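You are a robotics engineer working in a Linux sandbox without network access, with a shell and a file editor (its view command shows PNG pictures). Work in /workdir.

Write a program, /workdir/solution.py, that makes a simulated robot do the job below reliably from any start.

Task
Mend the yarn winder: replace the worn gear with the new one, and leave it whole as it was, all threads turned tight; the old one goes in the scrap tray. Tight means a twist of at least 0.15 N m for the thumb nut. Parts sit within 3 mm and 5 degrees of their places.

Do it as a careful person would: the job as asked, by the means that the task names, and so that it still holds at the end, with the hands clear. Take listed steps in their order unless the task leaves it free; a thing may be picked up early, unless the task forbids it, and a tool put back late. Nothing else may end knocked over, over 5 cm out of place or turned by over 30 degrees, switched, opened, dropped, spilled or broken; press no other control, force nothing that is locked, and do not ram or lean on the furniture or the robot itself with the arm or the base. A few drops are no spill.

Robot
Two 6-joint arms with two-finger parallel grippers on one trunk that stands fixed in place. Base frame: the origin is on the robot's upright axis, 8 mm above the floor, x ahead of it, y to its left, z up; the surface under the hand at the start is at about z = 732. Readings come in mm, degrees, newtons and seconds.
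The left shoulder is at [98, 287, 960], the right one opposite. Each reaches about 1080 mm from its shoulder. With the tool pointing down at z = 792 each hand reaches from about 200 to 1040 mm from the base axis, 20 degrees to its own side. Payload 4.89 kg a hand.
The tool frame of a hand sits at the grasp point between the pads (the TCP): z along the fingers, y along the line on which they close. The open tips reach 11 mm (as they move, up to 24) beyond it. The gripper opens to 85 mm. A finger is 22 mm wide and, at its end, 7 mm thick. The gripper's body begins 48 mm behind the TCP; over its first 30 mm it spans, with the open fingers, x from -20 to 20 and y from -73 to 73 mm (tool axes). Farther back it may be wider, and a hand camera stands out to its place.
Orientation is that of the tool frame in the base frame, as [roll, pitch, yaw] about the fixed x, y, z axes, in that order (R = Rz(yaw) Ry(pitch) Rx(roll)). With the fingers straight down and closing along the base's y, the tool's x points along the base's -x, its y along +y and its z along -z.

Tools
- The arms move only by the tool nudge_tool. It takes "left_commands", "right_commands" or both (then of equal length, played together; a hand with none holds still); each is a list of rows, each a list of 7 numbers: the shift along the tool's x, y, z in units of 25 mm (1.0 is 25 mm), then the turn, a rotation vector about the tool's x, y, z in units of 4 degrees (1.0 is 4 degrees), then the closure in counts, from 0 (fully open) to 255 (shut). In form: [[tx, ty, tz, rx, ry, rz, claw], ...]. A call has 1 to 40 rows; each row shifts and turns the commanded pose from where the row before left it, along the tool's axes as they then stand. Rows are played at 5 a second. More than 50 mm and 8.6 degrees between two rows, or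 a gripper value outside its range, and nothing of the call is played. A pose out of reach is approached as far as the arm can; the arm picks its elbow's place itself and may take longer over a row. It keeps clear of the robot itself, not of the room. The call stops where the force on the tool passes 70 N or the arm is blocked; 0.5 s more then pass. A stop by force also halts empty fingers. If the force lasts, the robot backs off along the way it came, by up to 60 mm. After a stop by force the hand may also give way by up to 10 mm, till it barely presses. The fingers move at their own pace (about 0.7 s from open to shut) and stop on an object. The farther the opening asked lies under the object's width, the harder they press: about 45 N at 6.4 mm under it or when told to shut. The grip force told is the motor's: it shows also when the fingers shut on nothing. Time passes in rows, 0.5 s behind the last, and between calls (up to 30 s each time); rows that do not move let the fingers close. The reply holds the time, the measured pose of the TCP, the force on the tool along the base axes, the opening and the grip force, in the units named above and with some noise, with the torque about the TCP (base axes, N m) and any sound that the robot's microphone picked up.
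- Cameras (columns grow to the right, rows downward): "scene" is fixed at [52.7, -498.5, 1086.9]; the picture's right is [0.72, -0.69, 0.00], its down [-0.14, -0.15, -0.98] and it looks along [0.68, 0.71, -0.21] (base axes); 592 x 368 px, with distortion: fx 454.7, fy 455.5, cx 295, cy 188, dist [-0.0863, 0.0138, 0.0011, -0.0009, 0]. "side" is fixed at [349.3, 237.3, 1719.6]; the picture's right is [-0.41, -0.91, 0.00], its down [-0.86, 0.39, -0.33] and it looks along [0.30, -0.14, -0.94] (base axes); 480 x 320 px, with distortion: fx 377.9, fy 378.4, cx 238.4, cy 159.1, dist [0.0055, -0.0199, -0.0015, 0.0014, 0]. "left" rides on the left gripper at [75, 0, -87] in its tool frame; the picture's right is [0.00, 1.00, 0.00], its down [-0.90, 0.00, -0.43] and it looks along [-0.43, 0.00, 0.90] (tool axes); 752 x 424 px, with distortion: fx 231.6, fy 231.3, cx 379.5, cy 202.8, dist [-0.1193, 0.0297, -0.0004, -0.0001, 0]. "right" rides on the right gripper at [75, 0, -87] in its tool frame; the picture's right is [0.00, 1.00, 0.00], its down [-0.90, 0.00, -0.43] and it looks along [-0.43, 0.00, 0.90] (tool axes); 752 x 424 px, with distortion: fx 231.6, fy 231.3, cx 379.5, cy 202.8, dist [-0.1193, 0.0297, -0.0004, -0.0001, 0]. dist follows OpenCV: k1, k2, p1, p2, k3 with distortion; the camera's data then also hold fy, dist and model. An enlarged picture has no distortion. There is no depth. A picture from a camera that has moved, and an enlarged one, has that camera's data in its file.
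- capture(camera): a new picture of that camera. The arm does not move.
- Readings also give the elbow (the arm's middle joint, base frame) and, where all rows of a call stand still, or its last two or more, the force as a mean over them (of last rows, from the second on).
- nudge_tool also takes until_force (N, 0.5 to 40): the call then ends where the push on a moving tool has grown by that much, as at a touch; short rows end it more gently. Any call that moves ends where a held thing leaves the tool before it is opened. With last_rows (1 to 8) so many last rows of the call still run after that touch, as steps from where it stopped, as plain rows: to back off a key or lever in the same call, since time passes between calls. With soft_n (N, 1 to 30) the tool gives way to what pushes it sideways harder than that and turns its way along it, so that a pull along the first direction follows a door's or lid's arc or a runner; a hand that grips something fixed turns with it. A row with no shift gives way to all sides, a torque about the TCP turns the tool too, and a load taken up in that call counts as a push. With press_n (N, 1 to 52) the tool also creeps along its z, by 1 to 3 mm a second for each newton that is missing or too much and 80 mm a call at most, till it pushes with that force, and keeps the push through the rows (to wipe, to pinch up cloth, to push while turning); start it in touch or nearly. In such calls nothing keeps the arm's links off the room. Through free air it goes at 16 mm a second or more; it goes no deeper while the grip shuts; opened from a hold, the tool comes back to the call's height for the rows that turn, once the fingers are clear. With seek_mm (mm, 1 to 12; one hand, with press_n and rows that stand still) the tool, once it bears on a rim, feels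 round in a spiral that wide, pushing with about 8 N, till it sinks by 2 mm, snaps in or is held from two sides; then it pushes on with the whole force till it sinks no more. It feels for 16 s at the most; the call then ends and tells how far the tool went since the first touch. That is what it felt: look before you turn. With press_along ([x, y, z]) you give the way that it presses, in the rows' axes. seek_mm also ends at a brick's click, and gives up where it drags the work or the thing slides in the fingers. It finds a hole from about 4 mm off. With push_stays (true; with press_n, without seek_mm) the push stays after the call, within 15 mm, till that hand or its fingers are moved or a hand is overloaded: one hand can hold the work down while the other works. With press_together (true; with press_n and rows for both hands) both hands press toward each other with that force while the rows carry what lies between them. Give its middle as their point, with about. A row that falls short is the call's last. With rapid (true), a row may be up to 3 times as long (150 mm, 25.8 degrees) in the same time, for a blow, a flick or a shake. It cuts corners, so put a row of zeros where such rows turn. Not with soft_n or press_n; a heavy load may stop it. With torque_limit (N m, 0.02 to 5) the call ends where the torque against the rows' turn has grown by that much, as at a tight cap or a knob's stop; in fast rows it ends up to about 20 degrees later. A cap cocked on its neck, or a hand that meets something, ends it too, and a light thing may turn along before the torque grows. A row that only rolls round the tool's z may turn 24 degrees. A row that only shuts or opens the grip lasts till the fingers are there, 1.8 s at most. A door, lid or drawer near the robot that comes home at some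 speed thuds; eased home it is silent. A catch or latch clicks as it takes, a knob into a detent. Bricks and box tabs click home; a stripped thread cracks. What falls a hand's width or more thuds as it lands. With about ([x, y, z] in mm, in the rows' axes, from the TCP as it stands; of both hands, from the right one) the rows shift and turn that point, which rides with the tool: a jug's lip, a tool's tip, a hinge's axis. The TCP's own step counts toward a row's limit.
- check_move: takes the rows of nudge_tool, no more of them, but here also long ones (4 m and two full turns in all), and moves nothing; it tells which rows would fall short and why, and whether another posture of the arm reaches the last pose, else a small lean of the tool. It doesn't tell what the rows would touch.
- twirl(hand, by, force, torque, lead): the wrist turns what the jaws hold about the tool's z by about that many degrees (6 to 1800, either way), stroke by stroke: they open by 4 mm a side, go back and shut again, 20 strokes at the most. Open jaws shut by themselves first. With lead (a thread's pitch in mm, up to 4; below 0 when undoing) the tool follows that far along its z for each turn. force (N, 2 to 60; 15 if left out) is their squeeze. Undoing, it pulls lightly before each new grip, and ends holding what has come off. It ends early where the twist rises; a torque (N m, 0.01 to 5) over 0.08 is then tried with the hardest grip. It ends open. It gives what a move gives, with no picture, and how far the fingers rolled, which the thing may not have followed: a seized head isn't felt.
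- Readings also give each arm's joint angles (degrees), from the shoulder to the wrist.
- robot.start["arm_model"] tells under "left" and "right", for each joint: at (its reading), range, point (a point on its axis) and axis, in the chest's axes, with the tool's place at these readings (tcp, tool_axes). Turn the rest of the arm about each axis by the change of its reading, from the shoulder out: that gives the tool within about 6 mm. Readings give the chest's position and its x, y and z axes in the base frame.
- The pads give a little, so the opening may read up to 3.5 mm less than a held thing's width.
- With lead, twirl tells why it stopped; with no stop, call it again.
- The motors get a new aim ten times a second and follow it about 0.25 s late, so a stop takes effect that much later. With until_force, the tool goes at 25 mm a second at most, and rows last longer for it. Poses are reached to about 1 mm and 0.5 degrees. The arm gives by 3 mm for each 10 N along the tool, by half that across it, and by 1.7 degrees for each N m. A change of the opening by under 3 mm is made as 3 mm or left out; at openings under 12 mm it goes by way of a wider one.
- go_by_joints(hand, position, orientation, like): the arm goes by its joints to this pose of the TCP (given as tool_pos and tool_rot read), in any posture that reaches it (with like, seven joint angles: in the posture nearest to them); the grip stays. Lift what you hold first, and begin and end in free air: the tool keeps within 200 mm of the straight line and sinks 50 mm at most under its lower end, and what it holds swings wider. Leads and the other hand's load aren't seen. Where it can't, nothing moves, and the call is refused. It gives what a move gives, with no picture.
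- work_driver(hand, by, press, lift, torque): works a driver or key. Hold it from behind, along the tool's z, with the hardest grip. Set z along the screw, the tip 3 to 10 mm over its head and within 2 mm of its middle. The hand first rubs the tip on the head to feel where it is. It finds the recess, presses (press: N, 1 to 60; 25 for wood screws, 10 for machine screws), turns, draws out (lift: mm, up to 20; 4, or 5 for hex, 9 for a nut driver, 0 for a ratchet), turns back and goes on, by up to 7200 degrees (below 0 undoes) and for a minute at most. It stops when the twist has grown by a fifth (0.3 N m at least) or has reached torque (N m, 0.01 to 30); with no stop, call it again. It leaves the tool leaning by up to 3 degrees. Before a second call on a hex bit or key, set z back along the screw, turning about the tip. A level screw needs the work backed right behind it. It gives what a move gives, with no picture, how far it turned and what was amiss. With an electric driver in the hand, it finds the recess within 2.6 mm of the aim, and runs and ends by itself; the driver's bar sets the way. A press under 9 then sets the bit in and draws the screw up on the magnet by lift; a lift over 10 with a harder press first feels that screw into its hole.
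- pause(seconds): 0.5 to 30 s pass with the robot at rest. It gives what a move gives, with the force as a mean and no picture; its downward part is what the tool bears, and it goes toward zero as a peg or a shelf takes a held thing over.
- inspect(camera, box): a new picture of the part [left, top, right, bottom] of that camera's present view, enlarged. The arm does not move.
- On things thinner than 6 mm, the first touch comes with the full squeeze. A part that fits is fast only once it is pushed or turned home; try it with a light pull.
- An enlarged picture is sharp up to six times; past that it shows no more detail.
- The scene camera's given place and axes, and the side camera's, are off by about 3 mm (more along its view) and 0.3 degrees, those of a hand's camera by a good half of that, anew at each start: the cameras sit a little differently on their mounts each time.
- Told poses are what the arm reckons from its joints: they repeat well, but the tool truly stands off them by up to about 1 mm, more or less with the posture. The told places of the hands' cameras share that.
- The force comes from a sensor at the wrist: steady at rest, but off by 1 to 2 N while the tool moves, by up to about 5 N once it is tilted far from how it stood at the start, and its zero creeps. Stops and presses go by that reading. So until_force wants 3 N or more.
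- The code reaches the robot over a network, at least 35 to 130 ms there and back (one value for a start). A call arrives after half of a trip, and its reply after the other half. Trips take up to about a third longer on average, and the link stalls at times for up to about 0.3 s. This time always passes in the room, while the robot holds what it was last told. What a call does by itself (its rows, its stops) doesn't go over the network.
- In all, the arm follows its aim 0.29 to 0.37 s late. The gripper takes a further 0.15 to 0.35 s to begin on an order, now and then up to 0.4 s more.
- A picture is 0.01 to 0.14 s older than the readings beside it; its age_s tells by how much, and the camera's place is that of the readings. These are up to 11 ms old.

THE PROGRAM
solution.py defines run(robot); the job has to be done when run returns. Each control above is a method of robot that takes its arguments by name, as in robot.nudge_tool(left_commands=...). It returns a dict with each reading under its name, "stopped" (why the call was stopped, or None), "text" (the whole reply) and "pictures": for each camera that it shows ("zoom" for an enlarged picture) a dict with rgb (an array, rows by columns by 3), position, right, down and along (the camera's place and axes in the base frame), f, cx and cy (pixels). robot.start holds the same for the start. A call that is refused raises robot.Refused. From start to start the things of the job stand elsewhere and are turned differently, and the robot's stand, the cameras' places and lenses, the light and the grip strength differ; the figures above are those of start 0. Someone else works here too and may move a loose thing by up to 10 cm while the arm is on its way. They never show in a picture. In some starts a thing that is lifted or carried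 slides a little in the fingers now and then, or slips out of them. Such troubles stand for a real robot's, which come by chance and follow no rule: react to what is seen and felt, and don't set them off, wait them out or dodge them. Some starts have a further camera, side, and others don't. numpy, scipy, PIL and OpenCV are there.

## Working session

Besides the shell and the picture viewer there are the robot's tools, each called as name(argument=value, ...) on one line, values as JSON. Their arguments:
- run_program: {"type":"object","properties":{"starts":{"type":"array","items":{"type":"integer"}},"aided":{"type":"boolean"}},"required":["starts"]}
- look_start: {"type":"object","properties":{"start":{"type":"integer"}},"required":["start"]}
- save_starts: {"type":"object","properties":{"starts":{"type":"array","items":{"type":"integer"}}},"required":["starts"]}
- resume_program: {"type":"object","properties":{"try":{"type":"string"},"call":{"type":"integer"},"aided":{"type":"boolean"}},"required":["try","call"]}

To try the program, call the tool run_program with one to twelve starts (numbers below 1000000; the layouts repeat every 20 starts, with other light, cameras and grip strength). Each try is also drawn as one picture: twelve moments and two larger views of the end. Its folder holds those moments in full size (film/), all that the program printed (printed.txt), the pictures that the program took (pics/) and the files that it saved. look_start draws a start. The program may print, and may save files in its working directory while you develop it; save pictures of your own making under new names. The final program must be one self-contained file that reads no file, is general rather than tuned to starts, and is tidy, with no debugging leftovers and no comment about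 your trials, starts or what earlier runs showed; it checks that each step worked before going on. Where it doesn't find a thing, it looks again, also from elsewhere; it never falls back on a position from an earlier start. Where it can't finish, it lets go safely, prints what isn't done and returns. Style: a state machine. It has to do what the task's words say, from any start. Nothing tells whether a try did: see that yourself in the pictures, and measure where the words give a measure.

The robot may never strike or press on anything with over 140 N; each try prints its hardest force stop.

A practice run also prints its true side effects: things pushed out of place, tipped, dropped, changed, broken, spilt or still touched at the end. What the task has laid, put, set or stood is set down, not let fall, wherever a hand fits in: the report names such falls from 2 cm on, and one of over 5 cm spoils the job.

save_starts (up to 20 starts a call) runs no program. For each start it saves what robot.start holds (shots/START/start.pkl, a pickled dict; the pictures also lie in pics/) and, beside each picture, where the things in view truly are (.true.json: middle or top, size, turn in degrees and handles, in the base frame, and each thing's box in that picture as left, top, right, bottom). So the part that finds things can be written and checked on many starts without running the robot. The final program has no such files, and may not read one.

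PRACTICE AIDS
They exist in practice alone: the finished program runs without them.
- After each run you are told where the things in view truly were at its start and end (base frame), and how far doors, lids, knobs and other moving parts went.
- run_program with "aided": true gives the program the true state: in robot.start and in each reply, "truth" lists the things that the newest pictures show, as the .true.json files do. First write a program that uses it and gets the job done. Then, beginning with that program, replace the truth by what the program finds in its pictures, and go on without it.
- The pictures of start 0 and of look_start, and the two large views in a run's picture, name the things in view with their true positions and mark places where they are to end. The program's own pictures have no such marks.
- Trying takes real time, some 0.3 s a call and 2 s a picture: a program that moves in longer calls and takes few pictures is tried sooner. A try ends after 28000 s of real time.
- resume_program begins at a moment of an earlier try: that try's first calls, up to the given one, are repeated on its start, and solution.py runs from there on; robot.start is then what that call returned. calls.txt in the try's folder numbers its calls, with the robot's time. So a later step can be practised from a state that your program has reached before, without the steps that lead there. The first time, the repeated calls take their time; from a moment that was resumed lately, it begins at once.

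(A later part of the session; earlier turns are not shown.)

run_program(starts=[0,9])

```text
start 0: the program ran to its end; ended at 803 s after 403 calls; force stops 0; side effects: none; picture: runs/010_start0/film.png
truly, at the start (base frame, mm): large gear middle [641.0, 163.0, 762.0], turned -89.0 degrees; small gear middle [643.0, 55.0, 762.0], turned -89.0 degrees; new gear middle [679.0, 336.0, 744.0], turned 23.0 degrees; gear cover middle [642.0, 109.0, 789.0], turned -89.0 degrees; thumb nut middle [639.0, 234.0, 789.0], turned -89.0 degrees; thumb nut middle [645.0, -16.0, 789.0], turned -89.0 degrees; hand wheel middle [641.0, 163.0, 800.0], turned -89.0 degrees; winding cone middle [643.0, 55.0, 824.0], turned -89.0 degrees; worn gear middle [642.0, 99.0, 762.0], turned -89.0 degrees; scrap tray top [739.0, -169.0, 736.0], turned -89.0 degrees; scrap tray middle [739.0, -169.0, 743.0], turned -89.0 degrees
truly, at the end (base frame, mm): large gear middle [641.0, 163.0, 762.0], turned -89.0 degrees; small gear middle [643.0, 55.0, 762.0], turned -89.0 degrees; new gear middle [643.0, 99.0, 762.0], turned 16.0 degrees; gear cover middle [642.0, 109.0, 789.0], turned -89.0 degrees; thumb nut middle [639.0, 234.0, 789.0], turned 143.0 degrees; thumb nut middle [645.0, -16.0, 789.0], turned 140.0 degrees; hand wheel middle [641.0, 163.0, 800.0], turned 139.0 degrees; winding cone middle [643.0, 55.0, 824.0], turned -89.0 degrees; worn gear middle [738.0, -168.0, 748.0], turned -89.0 degrees; scrap tray top [739.0, -169.0, 736.0], turned -89.0 degrees
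The winder is mended, and the worn gear is in the scrap tray.
t 802.9 calls 403

start 9: the program ran to its end; ended at 178 s after 137 calls; force stops 0; side effects: none; picture: runs/010_start9/film.png
truly, at the start (base frame, mm): large gear middle [789.0, 117.0, 762.0], turned -101.0 degrees; small gear middle [767.0, 11.0, 762.0], turned -101.0 degrees; new gear middle [621.0, 76.0, 744.0], turned 94.0 degrees; gear cover middle [778.0, 64.0, 789.0], turned -101.0 degrees; thumb nut middle [803.0, 186.0, 789.0], turned -101.0 degrees; thumb nut middle [753.0, -59.0, 789.0], turned -101.0 degrees; hand wheel middle [789.0, 117.0, 800.0], turned -101.0 degrees; winding cone middle [767.0, 11.0, 823.0], turned -101.0 degrees; worn gear middle [776.0, 54.0, 762.0], turned -101.0 degrees; scrap tray top [811.0, -229.0, 736.0], turned -101.0 degrees; scrap tray middle [811.0, -229.0, 743.0], turned -101.0 degrees
truly, at the end (base frame, mm): large gear middle [789.0, 117.0, 762.0], turned -101.0 degrees; small gear middle [767.0, 11.0, 762.0], turned -101.0 degrees; new gear middle [621.0, 76.0, 744.0], turned 94.0 degrees; gear cover middle [778.0, 64.0, 789.0], turned -101.0 degrees; thumb nut middle [803.0, 186.0, 789.0], turned -101.0 degrees; thumb nut middle [753.0, -59.0, 790.0], turned -62.0 degrees; hand wheel middle [789.0, 117.0, 800.0], turned -101.0 degrees; winding cone middle [622.0, -27.0, 773.0], turned -101.0 degrees; worn gear middle [776.0, 54.0, 762.0], turned -101.0 degrees; scrap tray top [811.0, -229.0, 736.0], turned -101.0 degrees; scrap tray middle [811.0, -229.0, 743.0], turned -101.0 degrees; leaflet middle [1034.0, 111.0, 864.0], turned -104.0 degrees
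right thumb nut, unscrew: the right arm fell short
right thumb nut, look: the right arm fell short
right thumb nut, look: the right arm fell short
right thumb nut, look: the right arm fell short
right thumb nut, look: the right arm fell short
right thumb nut, look: the right arm fell short
right thumb nut, look: the right arm fell short
right thumb nut, look: the right arm fell short
right thumb nut, look: the right arm fell short
right thumb nut, look: the right arm fell short
right thumb nut, look: the right arm fell short
right thumb nut, look: the right arm fell short
right thumb nut, look: the right arm fell short
right thumb nut, look: the right arm fell short
right thumb nut, look: the right arm fell short
right thumb nut, look: the right arm fell short
right thumb nut, look: the right arm fell short
right thumb nut, look: the right arm fell short
right thumb nut, look: the right arm fell short
right thumb nut, look: the right arm fell short
right thumb nut, look: the right arm fell short
right thumb nut, look: the right arm fell short
right thumb nut, look: the right arm fell short
right thumb nut, look: the right arm fell short
right thumb nut, look: the right arm fell short
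right thumb nut, look: the right arm fell short
right thumb nut, look: the right arm fell short
right thumb nut, look: the right arm fell short
right thumb nut, look: the right arm fell short
right thumb nut, look: the right arm fell short
right thumb nut, look: the right arm fell short
right thumb nut, look: the right arm fell short
right thumb nut, look: the right arm fell short
right thumb nut, look: the right arm fell short
right thumb nut, look: the right arm fell short
right thumb nut, look: the right arm fell short
right thumb nut, look: the right arm fell short
right thumb nut, look: the right arm fell short
right thumb nut, look: the right arm fell short
right thumb nut, look: the right arm fell short
right thumb nut, look: the right arm fell short
right thumb nut, look: the right arm fell short
right thumb nut, look: the right arm fell short
Stopped: the right arm fell short.
Not done: take off the right thumb nut; take off the hand wheel; take off the left thumb nut; take off the gear cover; put the worn gear in the scrap tray; fit the new gear; fit the gear cover; fit the left thumb nut; fit the hand wheel; fit the right thumb nut; fit the winding cone.
right thumb nut, give_up: the right arm fell short
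t 178.0 calls 137
```

```bash
cd /workdir && ls && wc -l p1_vision.py p2_job.py p3_dev.py && cat p1_vision.py
```

```text
aided.py
build.sh
clean.py
dev.py
dv.py
dv2.py
exp1.py
f1.py
f2.py
f3.py
f4.py
f5.py
f6.py
lib0.py
mont.py
off.pkl
p1_vision.py
p2_job.py
p3_dev.py
pics
runs
s1.py
shots
solution.py
start0
summ.py
t1.py
t2.py
vis.py
  393 p1_vision.py
  769 p2_job.py
   50 p3_dev.py
 1212 total
"""Mend the yarn winder: swap its worn gear for the new one and put it together again.

Things are found by fitting their outlines to the hand cameras' pictures. Places are kept in
the winder's frame: x along it towards the cone, y away from the robot, z up from the table.
Lengths are in mm, angles in degrees. The state machine is the class Job at the end.
"""
from dataclasses import dataclass
from enum import Enum, auto
from functools import cached_property

import cv2
import numpy as np
from scipy.spatial.transform import Rotation

UP = np.array([0.0, 0.0, 1.0])


# ---------------------------------------------------------------- geometry

def rotation(rotvec):
    return Rotation.from_rotvec(rotvec, degrees=True).as_matrix()


def rotvec(matrix):
    return Rotation.from_matrix(matrix).as_rotvec(degrees=True)


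def wrapped(angle, period=360):
    return (angle + period / 2) % period - period / 2


def polar(radius, angle, z):
    return np.array([radius * np.cos(np.radians(angle)), radius * np.sin(np.radians(angle)), z])


def apart(a, b):
    """The distance between two points as seen from above."""
    return float(np.hypot(a[0] - b[0], a[1] - b[1]))


class Pose:
    """A place and a turn. Calling it takes points from its own axes to the outer ones."""

    def __init__(self, p=(0, 0, 0), R=np.eye(3)):
        self.p, self.R = np.array(p, float), np.array(R, float)

    def __call__(self, points):
        return np.asarray(points, float) @ self.R.T + self.p

    def __matmul__(self, other):
        return Pose(self(other.p), self.R @ other.R)

    def raised(self, by):
        return Pose(self.p + by * UP, self.R)

    def at_height(self, z):
        return self.raised(z - self.z)

    @property
    def inv(self):
        return Pose(-self.R.T @ self.p, self.R.T)

    @property
    def z(self):
        return self.p[2]

    @property
    def yaw(self):
        return np.degrees(np.arctan2(self.R[1, 0], self.R[0, 0]))

    @property
    def tilt(self):
        return np.degrees(np.arccos(np.clip(self.R[2, 2], -1, 1)))


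def upright(p, yaw=0.0):
    return Pose(p, rotation(yaw * UP))


# ---------------------------------------------------------------- shapes

class Shape:
    """A thing's sharp edges, and the simple solids that make up its body."""

    SIGHT = np.r_[1:10, 10:40:2, 40:200:5].astype(float)

    def __init__(self):
        self.points, self.tangents = np.zeros((0, 3)), np.zeros((0, 3))
        self.rounds, self.blocks = [], []

    def edge(self, points, tangents):
        self.points = np.vstack([self.points, points])
        self.tangents = np.vstack([self.tangents, np.broadcast_to(tangents, points.shape)])
        return self

    def line(self, a, b, n):
        way = np.subtract(b, a)
        return self.edge(a + np.outer((np.arange(n) + 0.5) / n, way), way / np.linalg.norm(way))

    def ring(self, radius, z, n, x=0, y=0):
        angles = 2 * np.pi * np.arange(n) / n
        c, s = np.cos(angles), np.sin(angles)
        return self.edge(np.c_[x + radius * c, y + radius * s, np.full(n, z)], np.c_[-s, c, 0 * c])

    def round(self, r0, z0, r1, z1, n=0, x=0, y=0):
        """An upright cut cone, with n points on each side of its silhouette."""
        self.rounds.append((x, y, r0, z0, r1, z1, n))
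        return self

    def block(self, a, b, opaque=True):
        self.blocks.append((np.minimum(a, b), np.maximum(a, b), opaque))
        return self

    def add(self, other, at=np.zeros(3)):
        self.edge(other.points + at, other.tangents)
        for x, y, r0, z0, r1, z1, n in other.rounds:
            self.round(r0, z0 + at[2], r1, z1 + at[2], n, x + at[0], y + at[1])
        for low, high, opaque in other.blocks:
            self.block(low + at, high + at, opaque)
        return self

    def hides(self, points, eye, skin=0.3):
        way = (eye - points) / np.linalg.norm(eye - points, axis=1, keepdims=True)
        q = points[:, None] + way[:, None] * self.SIGHT[:, None]
        inside = np.zeros(q.shape[:2], bool)
        for x, y, r0, z0, r1, z1, _ in self.rounds:
            radius = np.interp(q[..., 2], (z0 + skin, z1 - skin), (r0, r1), left=0, right=0)
            inside |= np.hypot(q[..., 0] - x, q[..., 1] - y) < radius - skin
        for low, high, opaque in self.blocks:
            if opaque:
                inside |= ((q > low + skin) & (q < high - skin)).all(2)
        return inside.any(1)

    def outline(self, eye):
        """Points and tangents of the edges and silhouettes that can be seen from eye."""
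        lines = Shape().edge(self.points, self.tangents)
        for x, y, r0, z0, r1, z1, n in self.rounds:
            cosine = (r0 + (r1 - r0) * (eye[2] - z0) / (z1 - z0)) / max(apart(eye, (x, y)), 0.1)
            if n and abs(cosine) < 1:
                for side in (-1, 1):
                    a = np.degrees(np.arctan2(eye[1] - y, eye[0] - x) + side * np.arccos(cosine))
                    lines.line(polar(r0, a, z0) + (x, y, 0), polar(r1, a, z1) + (x, y, 0), n)
        free = ~self.hides(lines.points, eye)
        return lines.points[free], lines.tangents[free]

    @cached_property
    def faces(self):
        """Points spread over the bottoms of the solids, and the same over their tops."""
        bottoms, tops = [], []
        boxes = [(low, high, np.inf) for low, high, _ in self.blocks]
        for x, y, r0, z0, r1, z1, _ in self.rounds:
            r = max(r0, r1)
            boxes.append((np.array([x - r, y - r, z0]), np.array([x + r, y + r, z1]), r + 1))
        for low, high, radius in boxes:
            axes = [np.linspace(a, b, int((b - a) / 6) + 3) for a, b in zip(low[:2], high[:2])]
            xy = np.stack(np.meshgrid(*axes), -1).reshape(-1, 2)
            xy = xy[np.linalg.norm(xy - xy.mean(0), axis=1) <= radius]
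            bottoms.append(np.c_[xy, np.full(len(xy), low[2])])
            tops.append(np.c_[xy, np.full(len(xy), high[2])])
        return np.vstack(bottoms), np.vstack(tops)


def cone_shape():
    s = Shape().round(26, 0, 26, 3).ring(26, 0, 24).ring(26, 3, 48)
    s.round(19, 3, 13.7, 79.7, 14).ring(19, 3, 16).ring(13.7, 79.7, 32)
    return s.round(13.7, 79.7, 11, 83).ring(11, 83, 16)


def wheel_shape():
    s = Shape().round(34, 0, 34, 7).ring(33.9, 6.9, 64)
    s.round(14, 7, 14, 34, 6).ring(14, 9, 16).ring(14, 34, 24)
    s.round(14, 34, 12, 36).ring(12, 36, 24)
    s.round(4.3, 8, 5.7, 16, 3, y=-27).ring(4.3, 8, 16, y=-27)
    return s.round(5.7, 16, 5.3, 24, 2, y=-27).ring(5.3, 23.8, 16, y=-27)


def nut_shape():
    s = Shape().round(8.5, 0, 8.5, 6.4)
    s.round(12.8, 6.4, 12.8, 14.9, 3).ring(12.8, 6.4, 37).ring(12.8, 14.9, 37)
    return s.round(12.8, 14.9, 11.8, 16).ring(4.3, 16, 32)


def gear_shape():
    s = Shape().round(21.5, 0, 21.5, 10).block((-24, -24, 0), (24, 24, 10), opaque=False)
    s.round(10, 10, 10, 23, 4).ring(10, 10, 16).ring(10, 23, 24)
    s.round(10, 23, 9, 24).ring(9, 24, 16).ring(4.3, 24, 32)
    for tooth in range(0, 360, 15):
        s.line(polar(25.6, tooth - 2, 10), polar(25.6, tooth + 2, 10), 1)
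        for side in (-1, 1):
            s.line(polar(21.5, tooth + 6.1 * side, 10), polar(25.6, tooth + 2 * side, 10), 2)
    return s


def cover_shape():
    s = Shape().block((-143, -48, 0), (143, 48, 6), opaque=False)
    s.block((-5.8, -29.4, 6), (5.8, 29.4, 27))
    for side in (-1, 1):
        s.line((-140, 48 * side, 6), (140, 48 * side, 6), 24)
        s.line((143 * side, -45, 6), (143 * side, 45, 6), 16)
        s.ring(4.85, 6, 12, x=54 * side)
        s.line((5.8 * side, -27, 27), (5.8 * side, 27, 27), 20)
        s.line((6 * side, -28, 6), (6 * side, 28, 6), 12)
        s.line((-4, 29.4 * side, 6), (4, 29.4 * side, 6), 10)
        s.line((-4, 29.5 * side, 27), (4, 29.5 * side, 27), 10)
        for end in (-29, 29):
            s.line((5.8 * side, end, 7), (5.8 * side, end, 25), 4)
    return s.line((-140, -48, 0), (140, -48, 0), 24)


def tray_shape():
    s = Shape().block((-55, -55, 0), (55, 55, 22), opaque=False)
    for side in (-55, 55):
        s.line((side, -45, 21), (side, 45, 21), 20).line((-45, side, 21), (45, side, 21), 20)
    return s


def frame_shape():
    """What stays of the winder: base, posts and studs, outer gears, shafts and yarn guide."""
    s = Shape().block((-149, -55, 0), (149, 55, 16))
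    for side in (-1, 1):
        post, shaft = 125 * side, 54 * side
        s.line((-143, 55.2 * side, 16.8), (143, 55.2 * side, 16.8), 30)
        s.line((149.3 * side, -50, 16.6), (149.3 * side, 50, 16.6), 16)
        s.round(10.9, 18, 10.9, 42.3, 4, post).ring(10.9, 18, 16, post).ring(10.9, 42.3, 24, post)
        s.round(4, 43, 4, 58.5, 4, post).ring(4, 58.5, 16, post)
        s.round(10, 28, 10, 41, 3, shaft).ring(10, 41, 24, shaft)
        s.round(4, 41, 4, 73.8, 6, shaft).ring(4, 73.8, 16, shaft)
    s.round(42, 18, 42, 28, x=-54).round(22, 18, 22, 28, x=54).round(4, 18, 4, 41, x=10)
    return s.block((88, 64, 0), (112, 88, 140), opaque=False)


def pads_shape():
    """The edges of the open fingers' pads, in the hand's axes."""
    s = Shape()
    for side in (-1, 1):
        inner, rubber, outer = 42.5 * side, 43.95 * side, 48.95 * side
        s.line((inner, -7, -11), (inner, 5, -11), 8).line((inner, 11, -5), (inner, 11, 24), 16)
        s.line((outer, -11, -6), (outer, -11, 24), 12).line((rubber, -11, -6), (rubber, -11, 24), 8)
        s.line((43.5 * side, -9.5, -9.5), (48 * side, -9.5, -9.5), 8)
        s.line((45 * side, -11, 26.35), (48 * side, -11, 26.35), 5)
        s.line((43 * side, 11, 26.35), (45.5 * side, 11, 26.35), 4)
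    return s


def hand_shape(width):
    """The gripper at an opening. Its axes: x through the pads, y away from its camera, z up."""
    half = width / 2
    tip = 33.15 - np.sqrt(57.15 ** 2 - (half - 6.2) ** 2)
    s = Shape().block((-45, -38, 60), (45, 38, 140))
    for side in (-1, 1):
        s.block((side * (half - 1.5), -12.5, tip - 1), (side * (half + 8), 12.5, tip + 38))
        s.block((side * (half + 5), -9, tip), (side * (half + 16), 9, tip + 38))
        s.block((side * (half + 2), -14, tip + 28), (side * (half + 30), 14, tip + 60))
        s.block((side * 15, -20, tip + 50), (side * 73, 20, 60))
    return s.block((-35, -100, 62), (35, -38, 110), opaque=False)


# ---------------------------------------------------------------- seeing

class Camera:
    """A camera's pose (its axes: right, down, along) and lens."""

    def __init__(self, data, pose):
        self.pose = pose
        self.focal = np.array([data["f"], data.get("fy", data["f"])], float)
        self.centre = np.array([data["cx"], data["cy"]], float)
        self.bend = data["dist"][:2] if "dist" in data else None
        self.size = np.array(np.shape(data["rgb"])[1::-1])

    def pixel(self, points):
        q = (points - self.pose.p) @ self.pose.R
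        xy = q[..., :2] / np.maximum(q[..., 2:], 1.0)
        if self.bend is not None:
            r2 = (xy ** 2).sum(-1, keepdims=True)
            xy = xy * (1 + r2 * (self.bend[0] + r2 * self.bend[1]))
        return xy * self.focal + self.centre

    def scale(self, point):
        """Pixels to the mm at a point."""
        return self.focal[0] / max(self.pose.inv(point)[2], 1.0)


def sample(image, pixels):
    return cv2.remap(image, pixels.astype(np.float32), None, cv2.INTER_LINEAR)


class Picture(Camera):
    """A hand camera's picture, with its colour gradients and the hand that is in its way."""

    def __init__(self, data, pose, hand, fingers):
        super().__init__(data, pose)
        self.hand, self.fingers = hand, fingers
        lab = cv2.cvtColor(np.asarray(data["rgb"], np.float32) / 255, cv2.COLOR_RGB2Lab)
        lab = cv2.GaussianBlur(lab, (0, 0), 1.0)
        self.gx, self.gy = cv2.Sobel(lab, -1, 1, 0) / 8, cv2.Sobel(lab, -1, 0, 1) / 8
        xx, yy, xy = (self.gx ** 2).sum(2), (self.gy ** 2).sum(2), (self.gx * self.gy).sum(2)
        self.grain = max(0.15, float(np.sqrt(np.quantile(xx + yy, 0.4))))
        self.tensor = np.dstack([xx - yy, 2 * xy, xx + yy]) / self.grain ** 2

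    def shows(self, points):
        pixels, back = self.pixel(points), self.hand.inv
        inside = ((pixels > 3) & (pixels < self.size - 4)).all(1)
        return inside & ~self.fingers.hides(back(points), back(self.pose.p))

    def outline(self, shape, pose):
        """The part of a shape's outline that is in view, and how far that much can be trusted."""
        points, tangents = shape.outline(pose.inv(self.pose.p))
        points, tangents = pose(points), tangents @ pose.R.T
        seen = self.shows(points)
        return points[seen], tangents[seen], min(1.0, 2 * seen.sum() / max(len(seen), 40))

    def normals(self, points, tangents):
        along = self.pixel(points + 0.1 * tangents) - self.pixel(points)
        return along[:, ::-1] * (1, -1) / (np.linalg.norm(along, axis=1, keepdims=True) + 1e-9)

    def directions(self, blur):
        """The edges' directions as doubled angles; of about unit length on any clear edge."""
        tensor = cv2.GaussianBlur(self.tensor, (0, 0), blur)
        return tensor[..., :2] / (tensor[..., 2:] + 9)

    def agreement(self, directions, shape, pose, shifts=np.zeros((1, 3))):
        """From 0 to 1, how well the edges run along the shape's outline, for each shift of it."""
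        points, tangents, trust = self.outline(shape, pose)
        if not len(points):
            return np.zeros(len(shifts))
        nx, ny = self.normals(points, tangents).T
        found = sample(directions, self.pixel(points + shifts[:, None]))
        return trust * (found * np.c_[nx * nx - ny * ny, 2 * nx * ny]).sum(2).mean(1)

    def edges_near(self, points, normals, reach):
        """For each point, the way in pixels along its normal to the next edge, and a weight."""
        steps = np.linspace(-1.3 * reach, 1.3 * reach, 2 * int(np.clip(2.6 * reach, 5, 25)) + 1)
        n = normals[:, None]
        across = self.pixel(points)[:, None] + n * steps[:, None]
        tracks = [across + k * n[..., ::-1] * (1, -1) for k in (-1.5, 0, 1.5)]
        slope = sum(sample(self.gx, t) * n[..., :1] + sample(self.gy, t) * n[..., 1:] for t in tracks)
        slope = np.linalg.norm(slope, axis=2) / (3 * self.grain)
        a, b, c = slope[:, :-2], slope[:, 1:-1], slope[:, 2:]
        merit = (b >= a) * (b > c) * b ** 2.5 / (b * b + 9) * np.exp(-(steps[1:-1] / reach) ** 2)
        best = np.arange(len(points)), merit.argmax(1)
        a, b, c = a[best], b[best], c[best]
        between = np.clip(0.5 * (c - a) / np.maximum(2 * b - a - c, 1e-6), -1, 1)
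        way = steps[best[1] + 1] + (steps[1] - steps[0]) * between
        return way, (merit[best] > 0) * np.clip((b - 1.5) / 2.5, 0, 1)

    def fit(self, shape, pose, play, start=3.0):
        """Pull a shape onto the edges within start mm of its outline; gives its pose and a score.

        play tells how freely it shifts along and turns about the hand's axes.
        """
        basis = np.kron(np.eye(2), self.hand.R) * np.array(play, float)
        total = np.zeros(6)
        for reach in np.geomspace(start, 0.5, 8):
            points, tangents, _ = self.outline(shape, pose)
            if len(points) < 10:
                return pose, 0.0
            reach = max(1.5, reach * self.scale(pose.p))
            normals, pixels = self.normals(points, tangents), self.pixel(points)
            way, weight = self.edges_near(points, normals, reach)
            slide = np.stack([10 * ((self.pixel(points + 0.1 * axis) - pixels) * normals).sum(1)
                              for axis in np.eye(3)], 1)
            effect = np.c_[slide, np.radians(np.cross(points - pose.p, slide))] @ basis / reach
            step = np.zeros(6)
            for tolerance in (1.0, 0.6, 0.4, 0.3):
                k = weight / (1 + ((way / reach - effect @ step) / tolerance) ** 2) ** 2
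                step = np.linalg.solve(effect.T * k @ effect + np.eye(6),
                                       effect.T @ (k * way / reach) - total)
            total += step
            change = basis @ step
            pose = Pose(pose.p + change[:3], rotation(change[3:]) @ pose.R)
        return pose, float(self.agreement(self.directions(1.0), shape, pose)[0])

    def find(self, shape, guesses, span, play):
        """Slide the guessed poses up to span mm either way; gives the best fits, best first."""
        step = max(1.0, 2.5 / self.scale(guesses[0].p))
        directions = self.directions(0.6 * step * self.scale(guesses[0].p))
        tiles = int(np.ceil(span / 25))
        half = span / tiles
        shifts = level_grid(np.linspace(-half, half, int(2 * half / step) + 2))
        peaks = []
        for middle in level_grid(np.linspace(half - span, span - half, tiles)):
            for guess in guesses:
                scores = self.agreement(directions, shape, Pose(guess.p + middle, guess.R), shifts)
                peaks.append((Pose(guess.p + middle + shifts[scores.argmax()], guess.R), scores.max()))
        return best_first(self.fit(shape, pose, play) for pose, _ in best_first(peaks)[:4])


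def level_grid(xs, ys=None):
    return np.stack(np.meshgrid(xs, xs if ys is None else ys, 0.0), -1).reshape(-1, 3)


def best_first(scored):
    return sorted(scored, key=lambda pair: -pair[1])
```

```bash
cd /workdir && sed -n 1,520p p2_job.py
```

```text
# ---------------------------------------------------------------- arms

TOOL_AXES = Pose(R=[[0, -1, 0], [-1, 0, 0], [0, 0, -1]])  # between the tool's axes and the hand's
WIDE_OPEN = 85
TRAVEL_HEIGHT = 175     # an empty hand clears the whole winder
VIEW_HEIGHT = 300
EASY_REACH = 820        # from the shoulder's upright axis, at any working height


class Trouble(Exception):
    """A step did not go as it should."""


def camera_pose(data):
    axes = np.array([data["right"], data["down"], data["along"]], float).T
    return Pose(data["position"], Rotation.from_matrix(axes).as_matrix())


class Arm:
    """One arm with its camera. Some methods build rows for nudge_tool, and play() sends them."""

    def __init__(self, robot, side, frame):
        self.robot, self.side, self.reply = robot, side, robot.start
        self.frame = frame              # the winder in the base frame, as this arm reckons it
        self.lens = robot.start["pictures"][side]
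        self.mount = (frame @ self.pose).inv @ camera_pose(self.lens)
        self.mount_error = np.zeros(3)
        self.shoulder = np.array(robot.start["arm_model"][side]["point"][0], float)
        self.opening = WIDE_OPEN
        self.calibrated = False
        self.heard = ""

    def reading(self, name):
        return self.reply[f"{self.side}_{name}"]

    @property
    def pose(self):
        turn = Rotation.from_euler("xyz", self.reading("tool_rot"), degrees=True).as_matrix()
        return self.frame.inv @ Pose(self.reading("tool_pos"), turn) @ TOOL_AXES

    @property
    def width(self):
        return float(np.clip(self.reading("gripper_width"), 0, WIDE_OPEN))

    @property
    def push(self):
        return self.reading("force")[2]

    @property
    def twist(self):
        return self.reading("torque")[2]

    def stretch(self, point):
        return apart(self.frame(point), self.shoulder)

    def within_reach(self, point):
        """A level pose at the point, or nearer to the shoulder where that is too far."""
        back = (self.frame.inv(self.shoulder) - point) * (1, 1, 0)
        return upright(point + back * max(0.0, 1 - EASY_REACH / self.stretch(point)))

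    def row(self, shift=(0, 0, 0), turn=(0, 0, 0)):
        closure = 255 * (1 - self.opening / WIDE_OPEN)
        return [float(x) for x in (*TOOL_AXES(shift) / 25, *TOOL_AXES(turn) / 4, closure)]

    def wait(self, rows):
        return [self.row()] * rows

    def jaws(self, opening):
        self.opening = opening
        return self.wait(1)

    def rise(self, by, pace=4):
        n = int(abs(by) / pace) + 1
        return [self.row(self.pose.R.T @ UP * by / n)] * n

    def roll(self, by, pace=22, pitch=0):
        """Turn about the fingers' axis, anticlockwise from above, following a thread's pitch."""
        n = int(abs(by) / pace) + 1
        return [self.row(UP * pitch * by / 360 / n, UP * by / n)] * n

    def way(self, *goals, pace=45):
        """Straight lines through the goals. The yaw never passes 180, which spares the wrist."""
        rows, here = [], self.pose
        for goal in goals:
            a, b = (np.r_[q.p, rotvec(rotation(-q.yaw * UP) @ q.R), q.yaw] for q in (here, goal))
            n = int(max(np.linalg.norm((b - a)[:3]) / pace, np.linalg.norm((b - a)[3:]) / 7.5)) + 1
            for q in np.linspace(a, b, n + 1)[1:]:
                there = Pose(q[:3], rotation(q[6] * UP) @ rotation(q[3:6]))
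                step, here = here.inv @ there, there
                rows.append(self.row(step.p, rotvec(step.R)))
        return rows

    def play(self, rows, **guard):
        """Play rows; tells whether the guard (a touch, a twist, a seek) ended them early."""
        for first in range(0, len(rows), 40):
            commands = {f"{self.side}_commands": rows[first:first + 40]}
            self.reply = self.robot.nudge_tool(**commands, **guard)
            lines, stopped = self.reply["text"].splitlines(), self.reply["stopped"]
            self.heard += "".join(line for line in lines if line.startswith("heard"))
            if "out of reach" in self.reply["text"]:
                raise Trouble(f"the {self.side} arm fell short")
            if stopped and (not guard or "passed its limit" in stopped):
                raise Trouble(stopped)
            if stopped:
                return True
        return False

    def travel(self, goal, opening=WIDE_OPEN):
        """Take the empty hand to a pose, over the top of everything."""
        here, self.opening = self.pose, opening
        over = [q.at_height(TRAVEL_HEIGHT) for q in (here, goal) if q.z < TRAVEL_HEIGHT]
        near = apart(here.p, goal.p) < 15 and abs(here.yaw - goal.yaw) < 30
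        self.play(self.way(*([] if near else over), goal) + self.wait(1))

    def settle(self, goal):
        """Take out what is left of the error after a longer move."""
        for _ in range(3):
            error = self.pose.inv @ goal
            if np.linalg.norm(error.p * (1, 1, 0.6)) < 0.5 and np.linalg.norm(rotvec(error.R)) < 0.4:
                return
            self.play(self.way(goal, pace=10))

    def withdraw(self):
        """Back to its own side, out of the other arm's way."""
        goal = upright(self.frame.inv(self.shoulder + (390, np.sign(self.shoulder[1]) * 80, 0)))
        if apart(goal.p, self.pose.p) > 30:
            self.travel(goal.at_height(VIEW_HEIGHT), self.opening)

    def look(self, point, span):
        """An enlarged picture that reaches at least span mm to all sides of a point."""
        camera = Camera(self.lens, self.pose @ self.mount)
        share = np.clip(2 * span * camera.scale(point) / camera.size[1], 1 / 6, 1)
        half = share * camera.size / 2
        middle = np.clip(camera.pixel(point), half, camera.size - half)
        box = [int(round(x)) for x in (*(middle - half), *(middle + half))]
        data = self.robot.inspect(camera=self.side, box=box)["pictures"]["zoom"]
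        hand = self.frame.inv @ camera_pose(data) @ self.mount.inv
        return Picture(data, hand @ Pose(self.mount_error) @ self.mount, hand, hand_shape(self.width))

    def check_mount(self):
        """Find where the camera truly sits, from how it sees the open fingers."""
        picture = self.look(self.pose((0, 0, 0)), 42)
        picture.fingers = Shape()
        guesses = [picture.hand.raised(z) for z in range(-10, 11, 2)]
        pads, score = picture.find(pads_shape(), guesses, 10, (3, 3, 3, 0, 0, 0))[0]
        if score > 0.7:
            self.mount_error = self.mount_error - picture.hand.inv(pads.p)
        return score > 0.7


# ---------------------------------------------------------------- things

class Fixing(Enum):
    LOOSE = auto()
    SNAP = auto()
    THREAD = auto()


@dataclass(eq=False)
class Thing:
    name: str
    shape: Shape
    height: float
    span: float                 # a picture of it has to reach this far from its middle
    period: float = 1           # it looks the same after such a turn (1: round)
    yaw_step: float = 1         # turns that are tried when looking for it
    grip_height: float = 0      # of the grasp point over its foot
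    grip_width: float = 0
    seat: Pose = None           # its foot's pose in the winder
    pin: float = 0              # the top of the shaft or stud that it goes on
    fixing: Fixing = Fixing.LOOSE
    pose: Pose = None           # where it was last seen
    fastened: bool = True

    @property
    def middle(self):
        return self.pose((0, 0, self.height / 2))

    @property
    def on_pin(self):
        known = self.pose is not None and self.seat is not None
        return known and apart(self.pose.p, self.seat.p) < 2.5 and self.pose.z < self.pin - 1

    @property
    def in_place(self):
        return self.on_pin and abs(self.pose.z - self.seat.z) < 1.5

    @property
    def yaw_play(self):
        return 3 if self.period > 1 else 0

    def turned(self, pose):
        """The pose in all turns about the thing's axis that are worth telling apart."""
        return [pose @ upright((0, 0, 0), wrapped(yaw, self.period))
                for yaw in np.arange(0, self.period, self.yaw_step)]


class Table:
    """A map of the table in square cells: what is bare, and how high things stand."""

    CELL = 4
    PLACES = level_grid(np.arange(-700, 700, CELL), np.arange(-500, 500, CELL)).reshape(250, 350, 3)
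    SPOTS = level_grid(np.arange(-330, 331, 15), np.arange(-270, -20, 15))

    def __init__(self):
        self.unfit = np.zeros(self.PLACES.shape[:2], bool)

    def cells(self, points):
        index = np.rint((points - self.PLACES[0, 0])[..., 1::-1] / self.CELL).astype(int)
        return tuple(np.moveaxis(np.clip(index, 0, np.array(self.unfit.shape) - 1), -1, 0))

    def survey(self, picture):
        """Rule out the cells that the picture does not show, or where it shows edges."""
        plain = cv2.GaussianBlur(picture.tensor[..., 2], (0, 0), 2) < 20
        plain = sample(plain.astype(np.uint8), picture.pixel(self.PLACES))
        self.unfit = cv2.erode(plain, np.ones((9, 9), np.uint8)) == 0

    def rule_out(self, shape, pose):
        self.unfit[self.cells(pose(shape.faces[0]))] = True

    def skyline(self, obstacles, margin):
        heights = np.zeros(self.unfit.shape, np.float32)
        for shape, pose in obstacles:
            tops = pose(shape.faces[1])
            np.maximum.at(heights, self.cells(tops), tops[:, 2])
        size = 2 * round(margin / self.CELL) + 1
        return cv2.dilate(heights, cv2.getStructuringElement(cv2.MORPH_ELLIPSE, (size, size)))

    def clearance(self, skyline, shape, poses):
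        """The least room in height under a shape in any of these poses."""
        bottoms = np.vstack([pose(shape.faces[0]) for pose in poses])
        return float((bottoms[:, 2] - skyline[self.cells(bottoms)]).min())

    def free_spot(self, thing, obstacles):
        """The bare, roomy place that is nearest to the thing's seat."""
        under = self.cells(self.SPOTS[:, None] + thing.shape.faces[0])
        crowded = (self.skyline(obstacles, 36)[under] > 0).any(1)
        cost = np.linalg.norm(self.SPOTS - thing.seat.p, axis=1)
        return self.SPOTS[(cost + 2000 * self.unfit[under].mean(1) + 5000 * crowded).argmin()]


# ---------------------------------------------------------------- the job

class Aim(Enum):
    ASIDE = "take off the {}"
    SCRAP = "put the {} in the scrap tray"
    MOUNT = "fit the {}"


class State(Enum):
    FIND_WINDER = auto()
    SURVEY = auto()
    LOOK = auto()
    SEARCH = auto()
    GRASP = auto()
    UNSCREW = auto()
    DRAW_OFF = auto()
    CARRY = auto()
    ALIGN = auto()
    SET_DOWN = auto()
    SLIP_ON = auto()
    PRESS_HOME = auto()
    SCREW_DOWN = auto()
    TIGHTEN = auto()
    LET_GO = auto()
    NEXT_STEP = auto()
    FINAL_CHECK = auto()
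    RECOVER = auto()
    GIVE_UP = auto()
    DONE = auto()


SEEN = 0.5              # the least score at which a thing counts as found
RESTING_LEVELS = (0, 4, 18, 28, 49)  # table, tray, base, gears, cover
CARRY_HEIGHT = 96       # of a carried thing's foot: over the shafts and a standing cone
PITCH = 1.25
STROKE = 240
TIGHT = 0.2             # N m; the task asks for 0.15
STATES_PER_STEP = 90


class Job:
    """Each state is the method of its name, which returns the next state.

    A step moves one thing. It begins and ends with LOOK, and is repeated until the thing is
    seen where it belongs.
    """

    def __init__(self, robot):
        self.robot = robot
        ahead = upright((680, 0, 735), -90)
        self.arms = [Arm(robot, side, ahead) for side in ("right", "left")]
        self.table, self.frame = Table(), frame_shape()

        self.cone = Thing("winding cone", cone_shape(), 83, 62, grip_height=62, grip_width=33,
                          seat=Pose((54, 0, 50)), pin=75, fixing=Fixing.SNAP)
        self.wheel = Thing("hand wheel", wheel_shape(), 36, 55, 360, 12, grip_height=35,
                           grip_width=28, seat=Pose((-54, 0, 50)), pin=75, fixing=Fixing.SNAP)
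        left, right = (Thing(f"{side} thumb nut", nut_shape(), 16, 38, grip_height=28, grip_width=26,
                             seat=Pose((x, 0, 49)), pin=60, fixing=Fixing.THREAD)
                       for side, x in (("left", -125), ("right", 125)))
        self.cover = Thing("gear cover", cover_shape(), 28, 85, 180, 2.5, grip_height=33,
                           grip_width=12, seat=Pose((0, 0, 43)), pin=75)
        self.worn, self.new = (Thing(f"{age} gear", gear_shape(), 24, 48, 15, 3.75, grip_height=36.5,
                                     grip_width=20, seat=Pose((10, 0, 18)), pin=41)
                               for age in ("worn", "new"))
        self.tray = Thing("scrap tray", tray_shape(), 22, 85, 90, 5)
        stack = [self.cone, right, self.wheel, left, self.cover]
        for thing in stack + [self.worn]:
            thing.pose = thing.seat
        self.things = stack + [self.worn, self.new, self.tray]
        self.rebuild = [self.new, self.cover, left, self.wheel, right, self.cone]
        self.steps = [(thing, Aim.ASIDE) for thing in stack] + [(self.worn, Aim.SCRAP)]
        self.steps += [(thing, Aim.MOUNT) for thing in self.rebuild]

        self.hold = None        # the pose of the thing in the hand's axes, while it is carried
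        self.bound_for = None   # the aim of this carry: the step's, or ASIDE for a new grip
        self.goal = None        # where the thing's foot is to go
        self.states_left = STATES_PER_STEP
        self.last_trouble = "the winder was not found"

    def run(self):
        state = State.FIND_WINDER
        while state is not State.DONE:
            self.states_left -= 1
            if self.states_left < 0:
                state = State.GIVE_UP
            try:
                state = getattr(self, state.name.lower())()
            except (Trouble, self.robot.Refused) as trouble:
                self.last_trouble = str(trouble)
                print(f"{self.thing.name}, {state.name.lower()}: {trouble}")
                state = State.DONE if state is State.GIVE_UP else State.RECOVER

    # -------- what is known

    @property
    def thing(self):
        return self.steps[0][0]

    @property
    def aim(self):
        return self.steps[0][1]

    @property
    def gripping(self):
        shut = self.arm.opening < self.thing.grip_width
        return shut and -7 < self.arm.width - self.thing.grip_width < 6

    def obstacles(self):
        others = [t for t in self.things if t.pose is not None and t is not self.thing]
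        return [(self.frame, Pose())] + [(t.shape, t.pose) for t in others]

    def winder_shape(self):
        shape = Shape().add(self.frame)
        for thing in self.things:
            if thing.in_place and thing not in (self.worn, self.new):
                shape.add(thing.shape, thing.seat.p)
        return shape

    def achieved(self, thing, aim):
        if aim is Aim.MOUNT:
            return thing.in_place and (thing.fastened or thing.fixing is Fixing.LOOSE)
        if aim is Aim.SCRAP:
            return np.abs(self.tray.pose.inv(thing.pose.p)).max() < 32
        winder = self.table.skyline([(self.frame, Pose())], 8)
        return thing.pose.z < 3 and self.table.clearance(winder, thing.shape, [thing.pose]) > -5

    def destination(self, aim):
        if aim is Aim.MOUNT:
            return self.thing.seat.p
        if aim is Aim.SCRAP:
            return self.tray.pose((0, 0, 4))
        obstacles = self.obstacles()
        if self.cover.on_pin and not self.new.on_pin and self.thing is not self.cover:
            obstacles.append((self.cover.shape, Pose(self.table.free_spot(self.cover, obstacles))))
        return self.table.free_spot(self.thing, obstacles)

    def grasp_pose(self):
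        """The hand's pose on the thing, turned only as far as is needed to clear its neighbours."""
        thing = self.thing
        freedom = {self.cover: 0, self.wheel: 40}.get(thing, 100)
        yaw = wrapped(thing.pose.yaw, thing.period) if freedom < 100 else 0
        poses = [upright(thing.pose((0, 0, thing.grip_height)), yaw + turn)
                 for turn in sorted(range(-freedom, freedom + 1, 20), key=abs)
                 if abs(yaw + turn) <= 140]
        if thing.on_pin:
            return poses[0]
        skyline, hand = self.table.skyline(self.obstacles(), 4), hand_shape(thing.grip_width + 12)
        return max(poses, key=lambda pose: min(self.table.clearance(skyline, hand, [pose]), 0))

    def hand_at_goal(self):
        """The hand's pose that stands the held thing upright on its goal."""
        yaw = self.hold.yaw
        if self.bound_for is Aim.MOUNT:
            yaw += wrapped(self.thing.seat.yaw - yaw, self.thing.period)
        return upright(self.goal, yaw) @ self.hold.inv

    # -------- looking

    def choose_arm(self, *points):
        """Go on with the same arm if it reaches the points easily, else with the nearer one."""
        def stretch(arm):
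            return max(arm.stretch(point) for point in points)

        if stretch(self.arm) > EASY_REACH:
            self.arm = min(self.arms, key=stretch)
        for other in self.arms:
            if other is not self.arm:
                other.withdraw()
        if not self.arm.calibrated and not self.calibrate():
            raise Trouble(f"the {self.arm.side} camera could not make out the winder")
        return self.arm

    def calibrate(self):
        """Let the arm check its camera and take its own measure of where the winder is."""
        arm = self.arm
        for stand in ((0, 0, TRAVEL_HEIGHT), (0, -60, TRAVEL_HEIGHT + 30)):
            arm.travel(arm.within_reach(stand))
            if not arm.check_mount():
                continue
            guesses = [Pose((0, 0, z)) for z in range(-12, 13, 3)]
            picture = arm.look(np.array([0, 0, 60]), 98)
            pose, score = picture.find(self.winder_shape(), guesses, 12, (3, 3, 3, 0, 0, 2))[0]
            if score > SEEN:
                arm.frame, arm.calibrated = arm.frame @ upright(pose.p, pose.yaw), True
                return True
        return False

    def spot(self, picture, thing, around, span, levels):
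        """The pose of a thing that stands upright near a point at one of these levels, or None."""
        guesses = [pose for z in levels for pose in thing.turned(Pose(around).at_height(z))]
        others = [t.middle for t in self.things
                  if t.pose is not None and t is not thing and t.height == thing.height]
        for pose, score in picture.find(thing.shape, guesses, span, (4, 4, 1, 0, 0, thing.yaw_play)):
            if score > SEEN and all(apart(pose.p, other) > 15 for other in others):
                return upright(pose.p, pose.yaw)
        return None

    def sweep(self, thing, around):
        """Look for a thing from high up: first around a point, then over the rest of the table."""
        stands = [around] + list(level_grid((0, -280, 280), (40, -170)))
        for stand in stands:
            arm = self.choose_arm(stand)
            arm.travel(arm.within_reach((stand[0], min(stand[1], 100), VIEW_HEIGHT)))
            for shift in [np.zeros(3), *level_grid((-100, 100), (-80, 80))]:
                middle = (stand + shift) * (1, 1, 0)
                picture = arm.look(middle + UP * thing.height / 2, 90 + thing.span)
                pose = self.spot(picture, thing, middle, 115, [0])
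                if pose is not None:
                    thing.pose = pose.at_height(0)
                    return True
        self.last_trouble = f"the {thing.name} was not found"
        return False

    def find_tray(self):
        arm = self.choose_arm(self.tray.pose.p)
        arm.travel(arm.within_reach(self.tray.pose.p + (0, -20, TRAVEL_HEIGHT)))
        pose = self.spot(arm.look(self.tray.middle, 110), self.tray, self.tray.pose.p, 25, [0])
        if pose is not None:
            self.tray.pose = pose
        return pose is not None or self.sweep(self.tray, self.tray.pose.p)

    # -------- states: finding

    def find_winder(self):
        arm = self.arm
        self.arms[1].withdraw()
        for stand in ((0, -20), (0, -170), (200, -20), (-120, -100)):
            arm.travel(arm.within_reach((*stand, VIEW_HEIGHT + 20)))
            picture, whole = arm.look(np.array([*stand, 50]), 210), self.winder_shape()
            wheels = picture.find(self.wheel.shape, [Pose((*stand, 50))], 260, (4, 4, 0, 0, 0, 0))
            guesses = [upright(wheels[0][0].p, yaw) @ self.wheel.seat.inv for yaw in range(-90, 91, 2)]
            pose, score = picture.find(whole, guesses, 5, (4, 4, 10, 0, 0, 2))[0]
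            if score > 0.4:
                before = arm.frame
                arm.frame = before @ upright(pose.p, pose.yaw)
                if self.calibrate():
                    self.arms[1].frame = arm.frame
                    return State.SURVEY
                arm.frame = before
        return State.GIVE_UP

    def survey(self):
        """Find bare room on the table, the tray and the new gear before anything is taken apart."""
        self.arm.travel(self.arm.within_reach((0, -140, VIEW_HEIGHT)))
        self.table.survey(self.arm.look(np.array([0, -140, 0]), 230))
        found = self.sweep(self.tray, np.array([200, 40, 0])) and self.sweep(self.new, np.array([-170, 40, 0]))
        return State.LOOK if found else State.GIVE_UP

    def look(self):
        """Hover over the thing and measure it; the step is over if it is where it belongs."""
        thing = self.thing
        if apart(self.arm.pose.p, thing.pose.p) > 15:
            self.choose_arm(thing.pose.p, self.destination(self.aim))
        opening = thing.grip_width + 34
        hover = self.grasp_pose().at_height(thing.pose.z + thing.height + 42)
        room = self.table.clearance(self.table.skyline(self.obstacles(), 4), hand_shape(opening), [hover])
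        self.arm.travel(hover.raised(max(0, 4 - room)), opening)
        picture = self.arm.look(thing.middle, thing.span)
        pose = self.spot(picture, thing, thing.pose.p, 20, [thing.pose.z])
        if pose is None and thing.on_pin:
            pose = self.spot(picture, thing, thing.seat.p, 5, np.arange(thing.seat.z, thing.pin + 2, 3))
        if pose is None:
            return State.SEARCH
        moved, thing.pose = apart(pose.p, thing.pose.p) > 8, pose
        if self.achieved(thing, self.aim):
            return State.NEXT_STEP
        if self.aim is not Aim.MOUNT and thing.in_place and thing is not self.cover:
            heir = self.new if thing is self.worn else thing
            heir.seat = upright(thing.seat.p, pose.yaw)
        return State.LOOK if moved else State.GRASP

    def search(self):
        return State.LOOK if self.sweep(self.thing, self.thing.pose.p) else State.GIVE_UP

    # -------- states: taking
```

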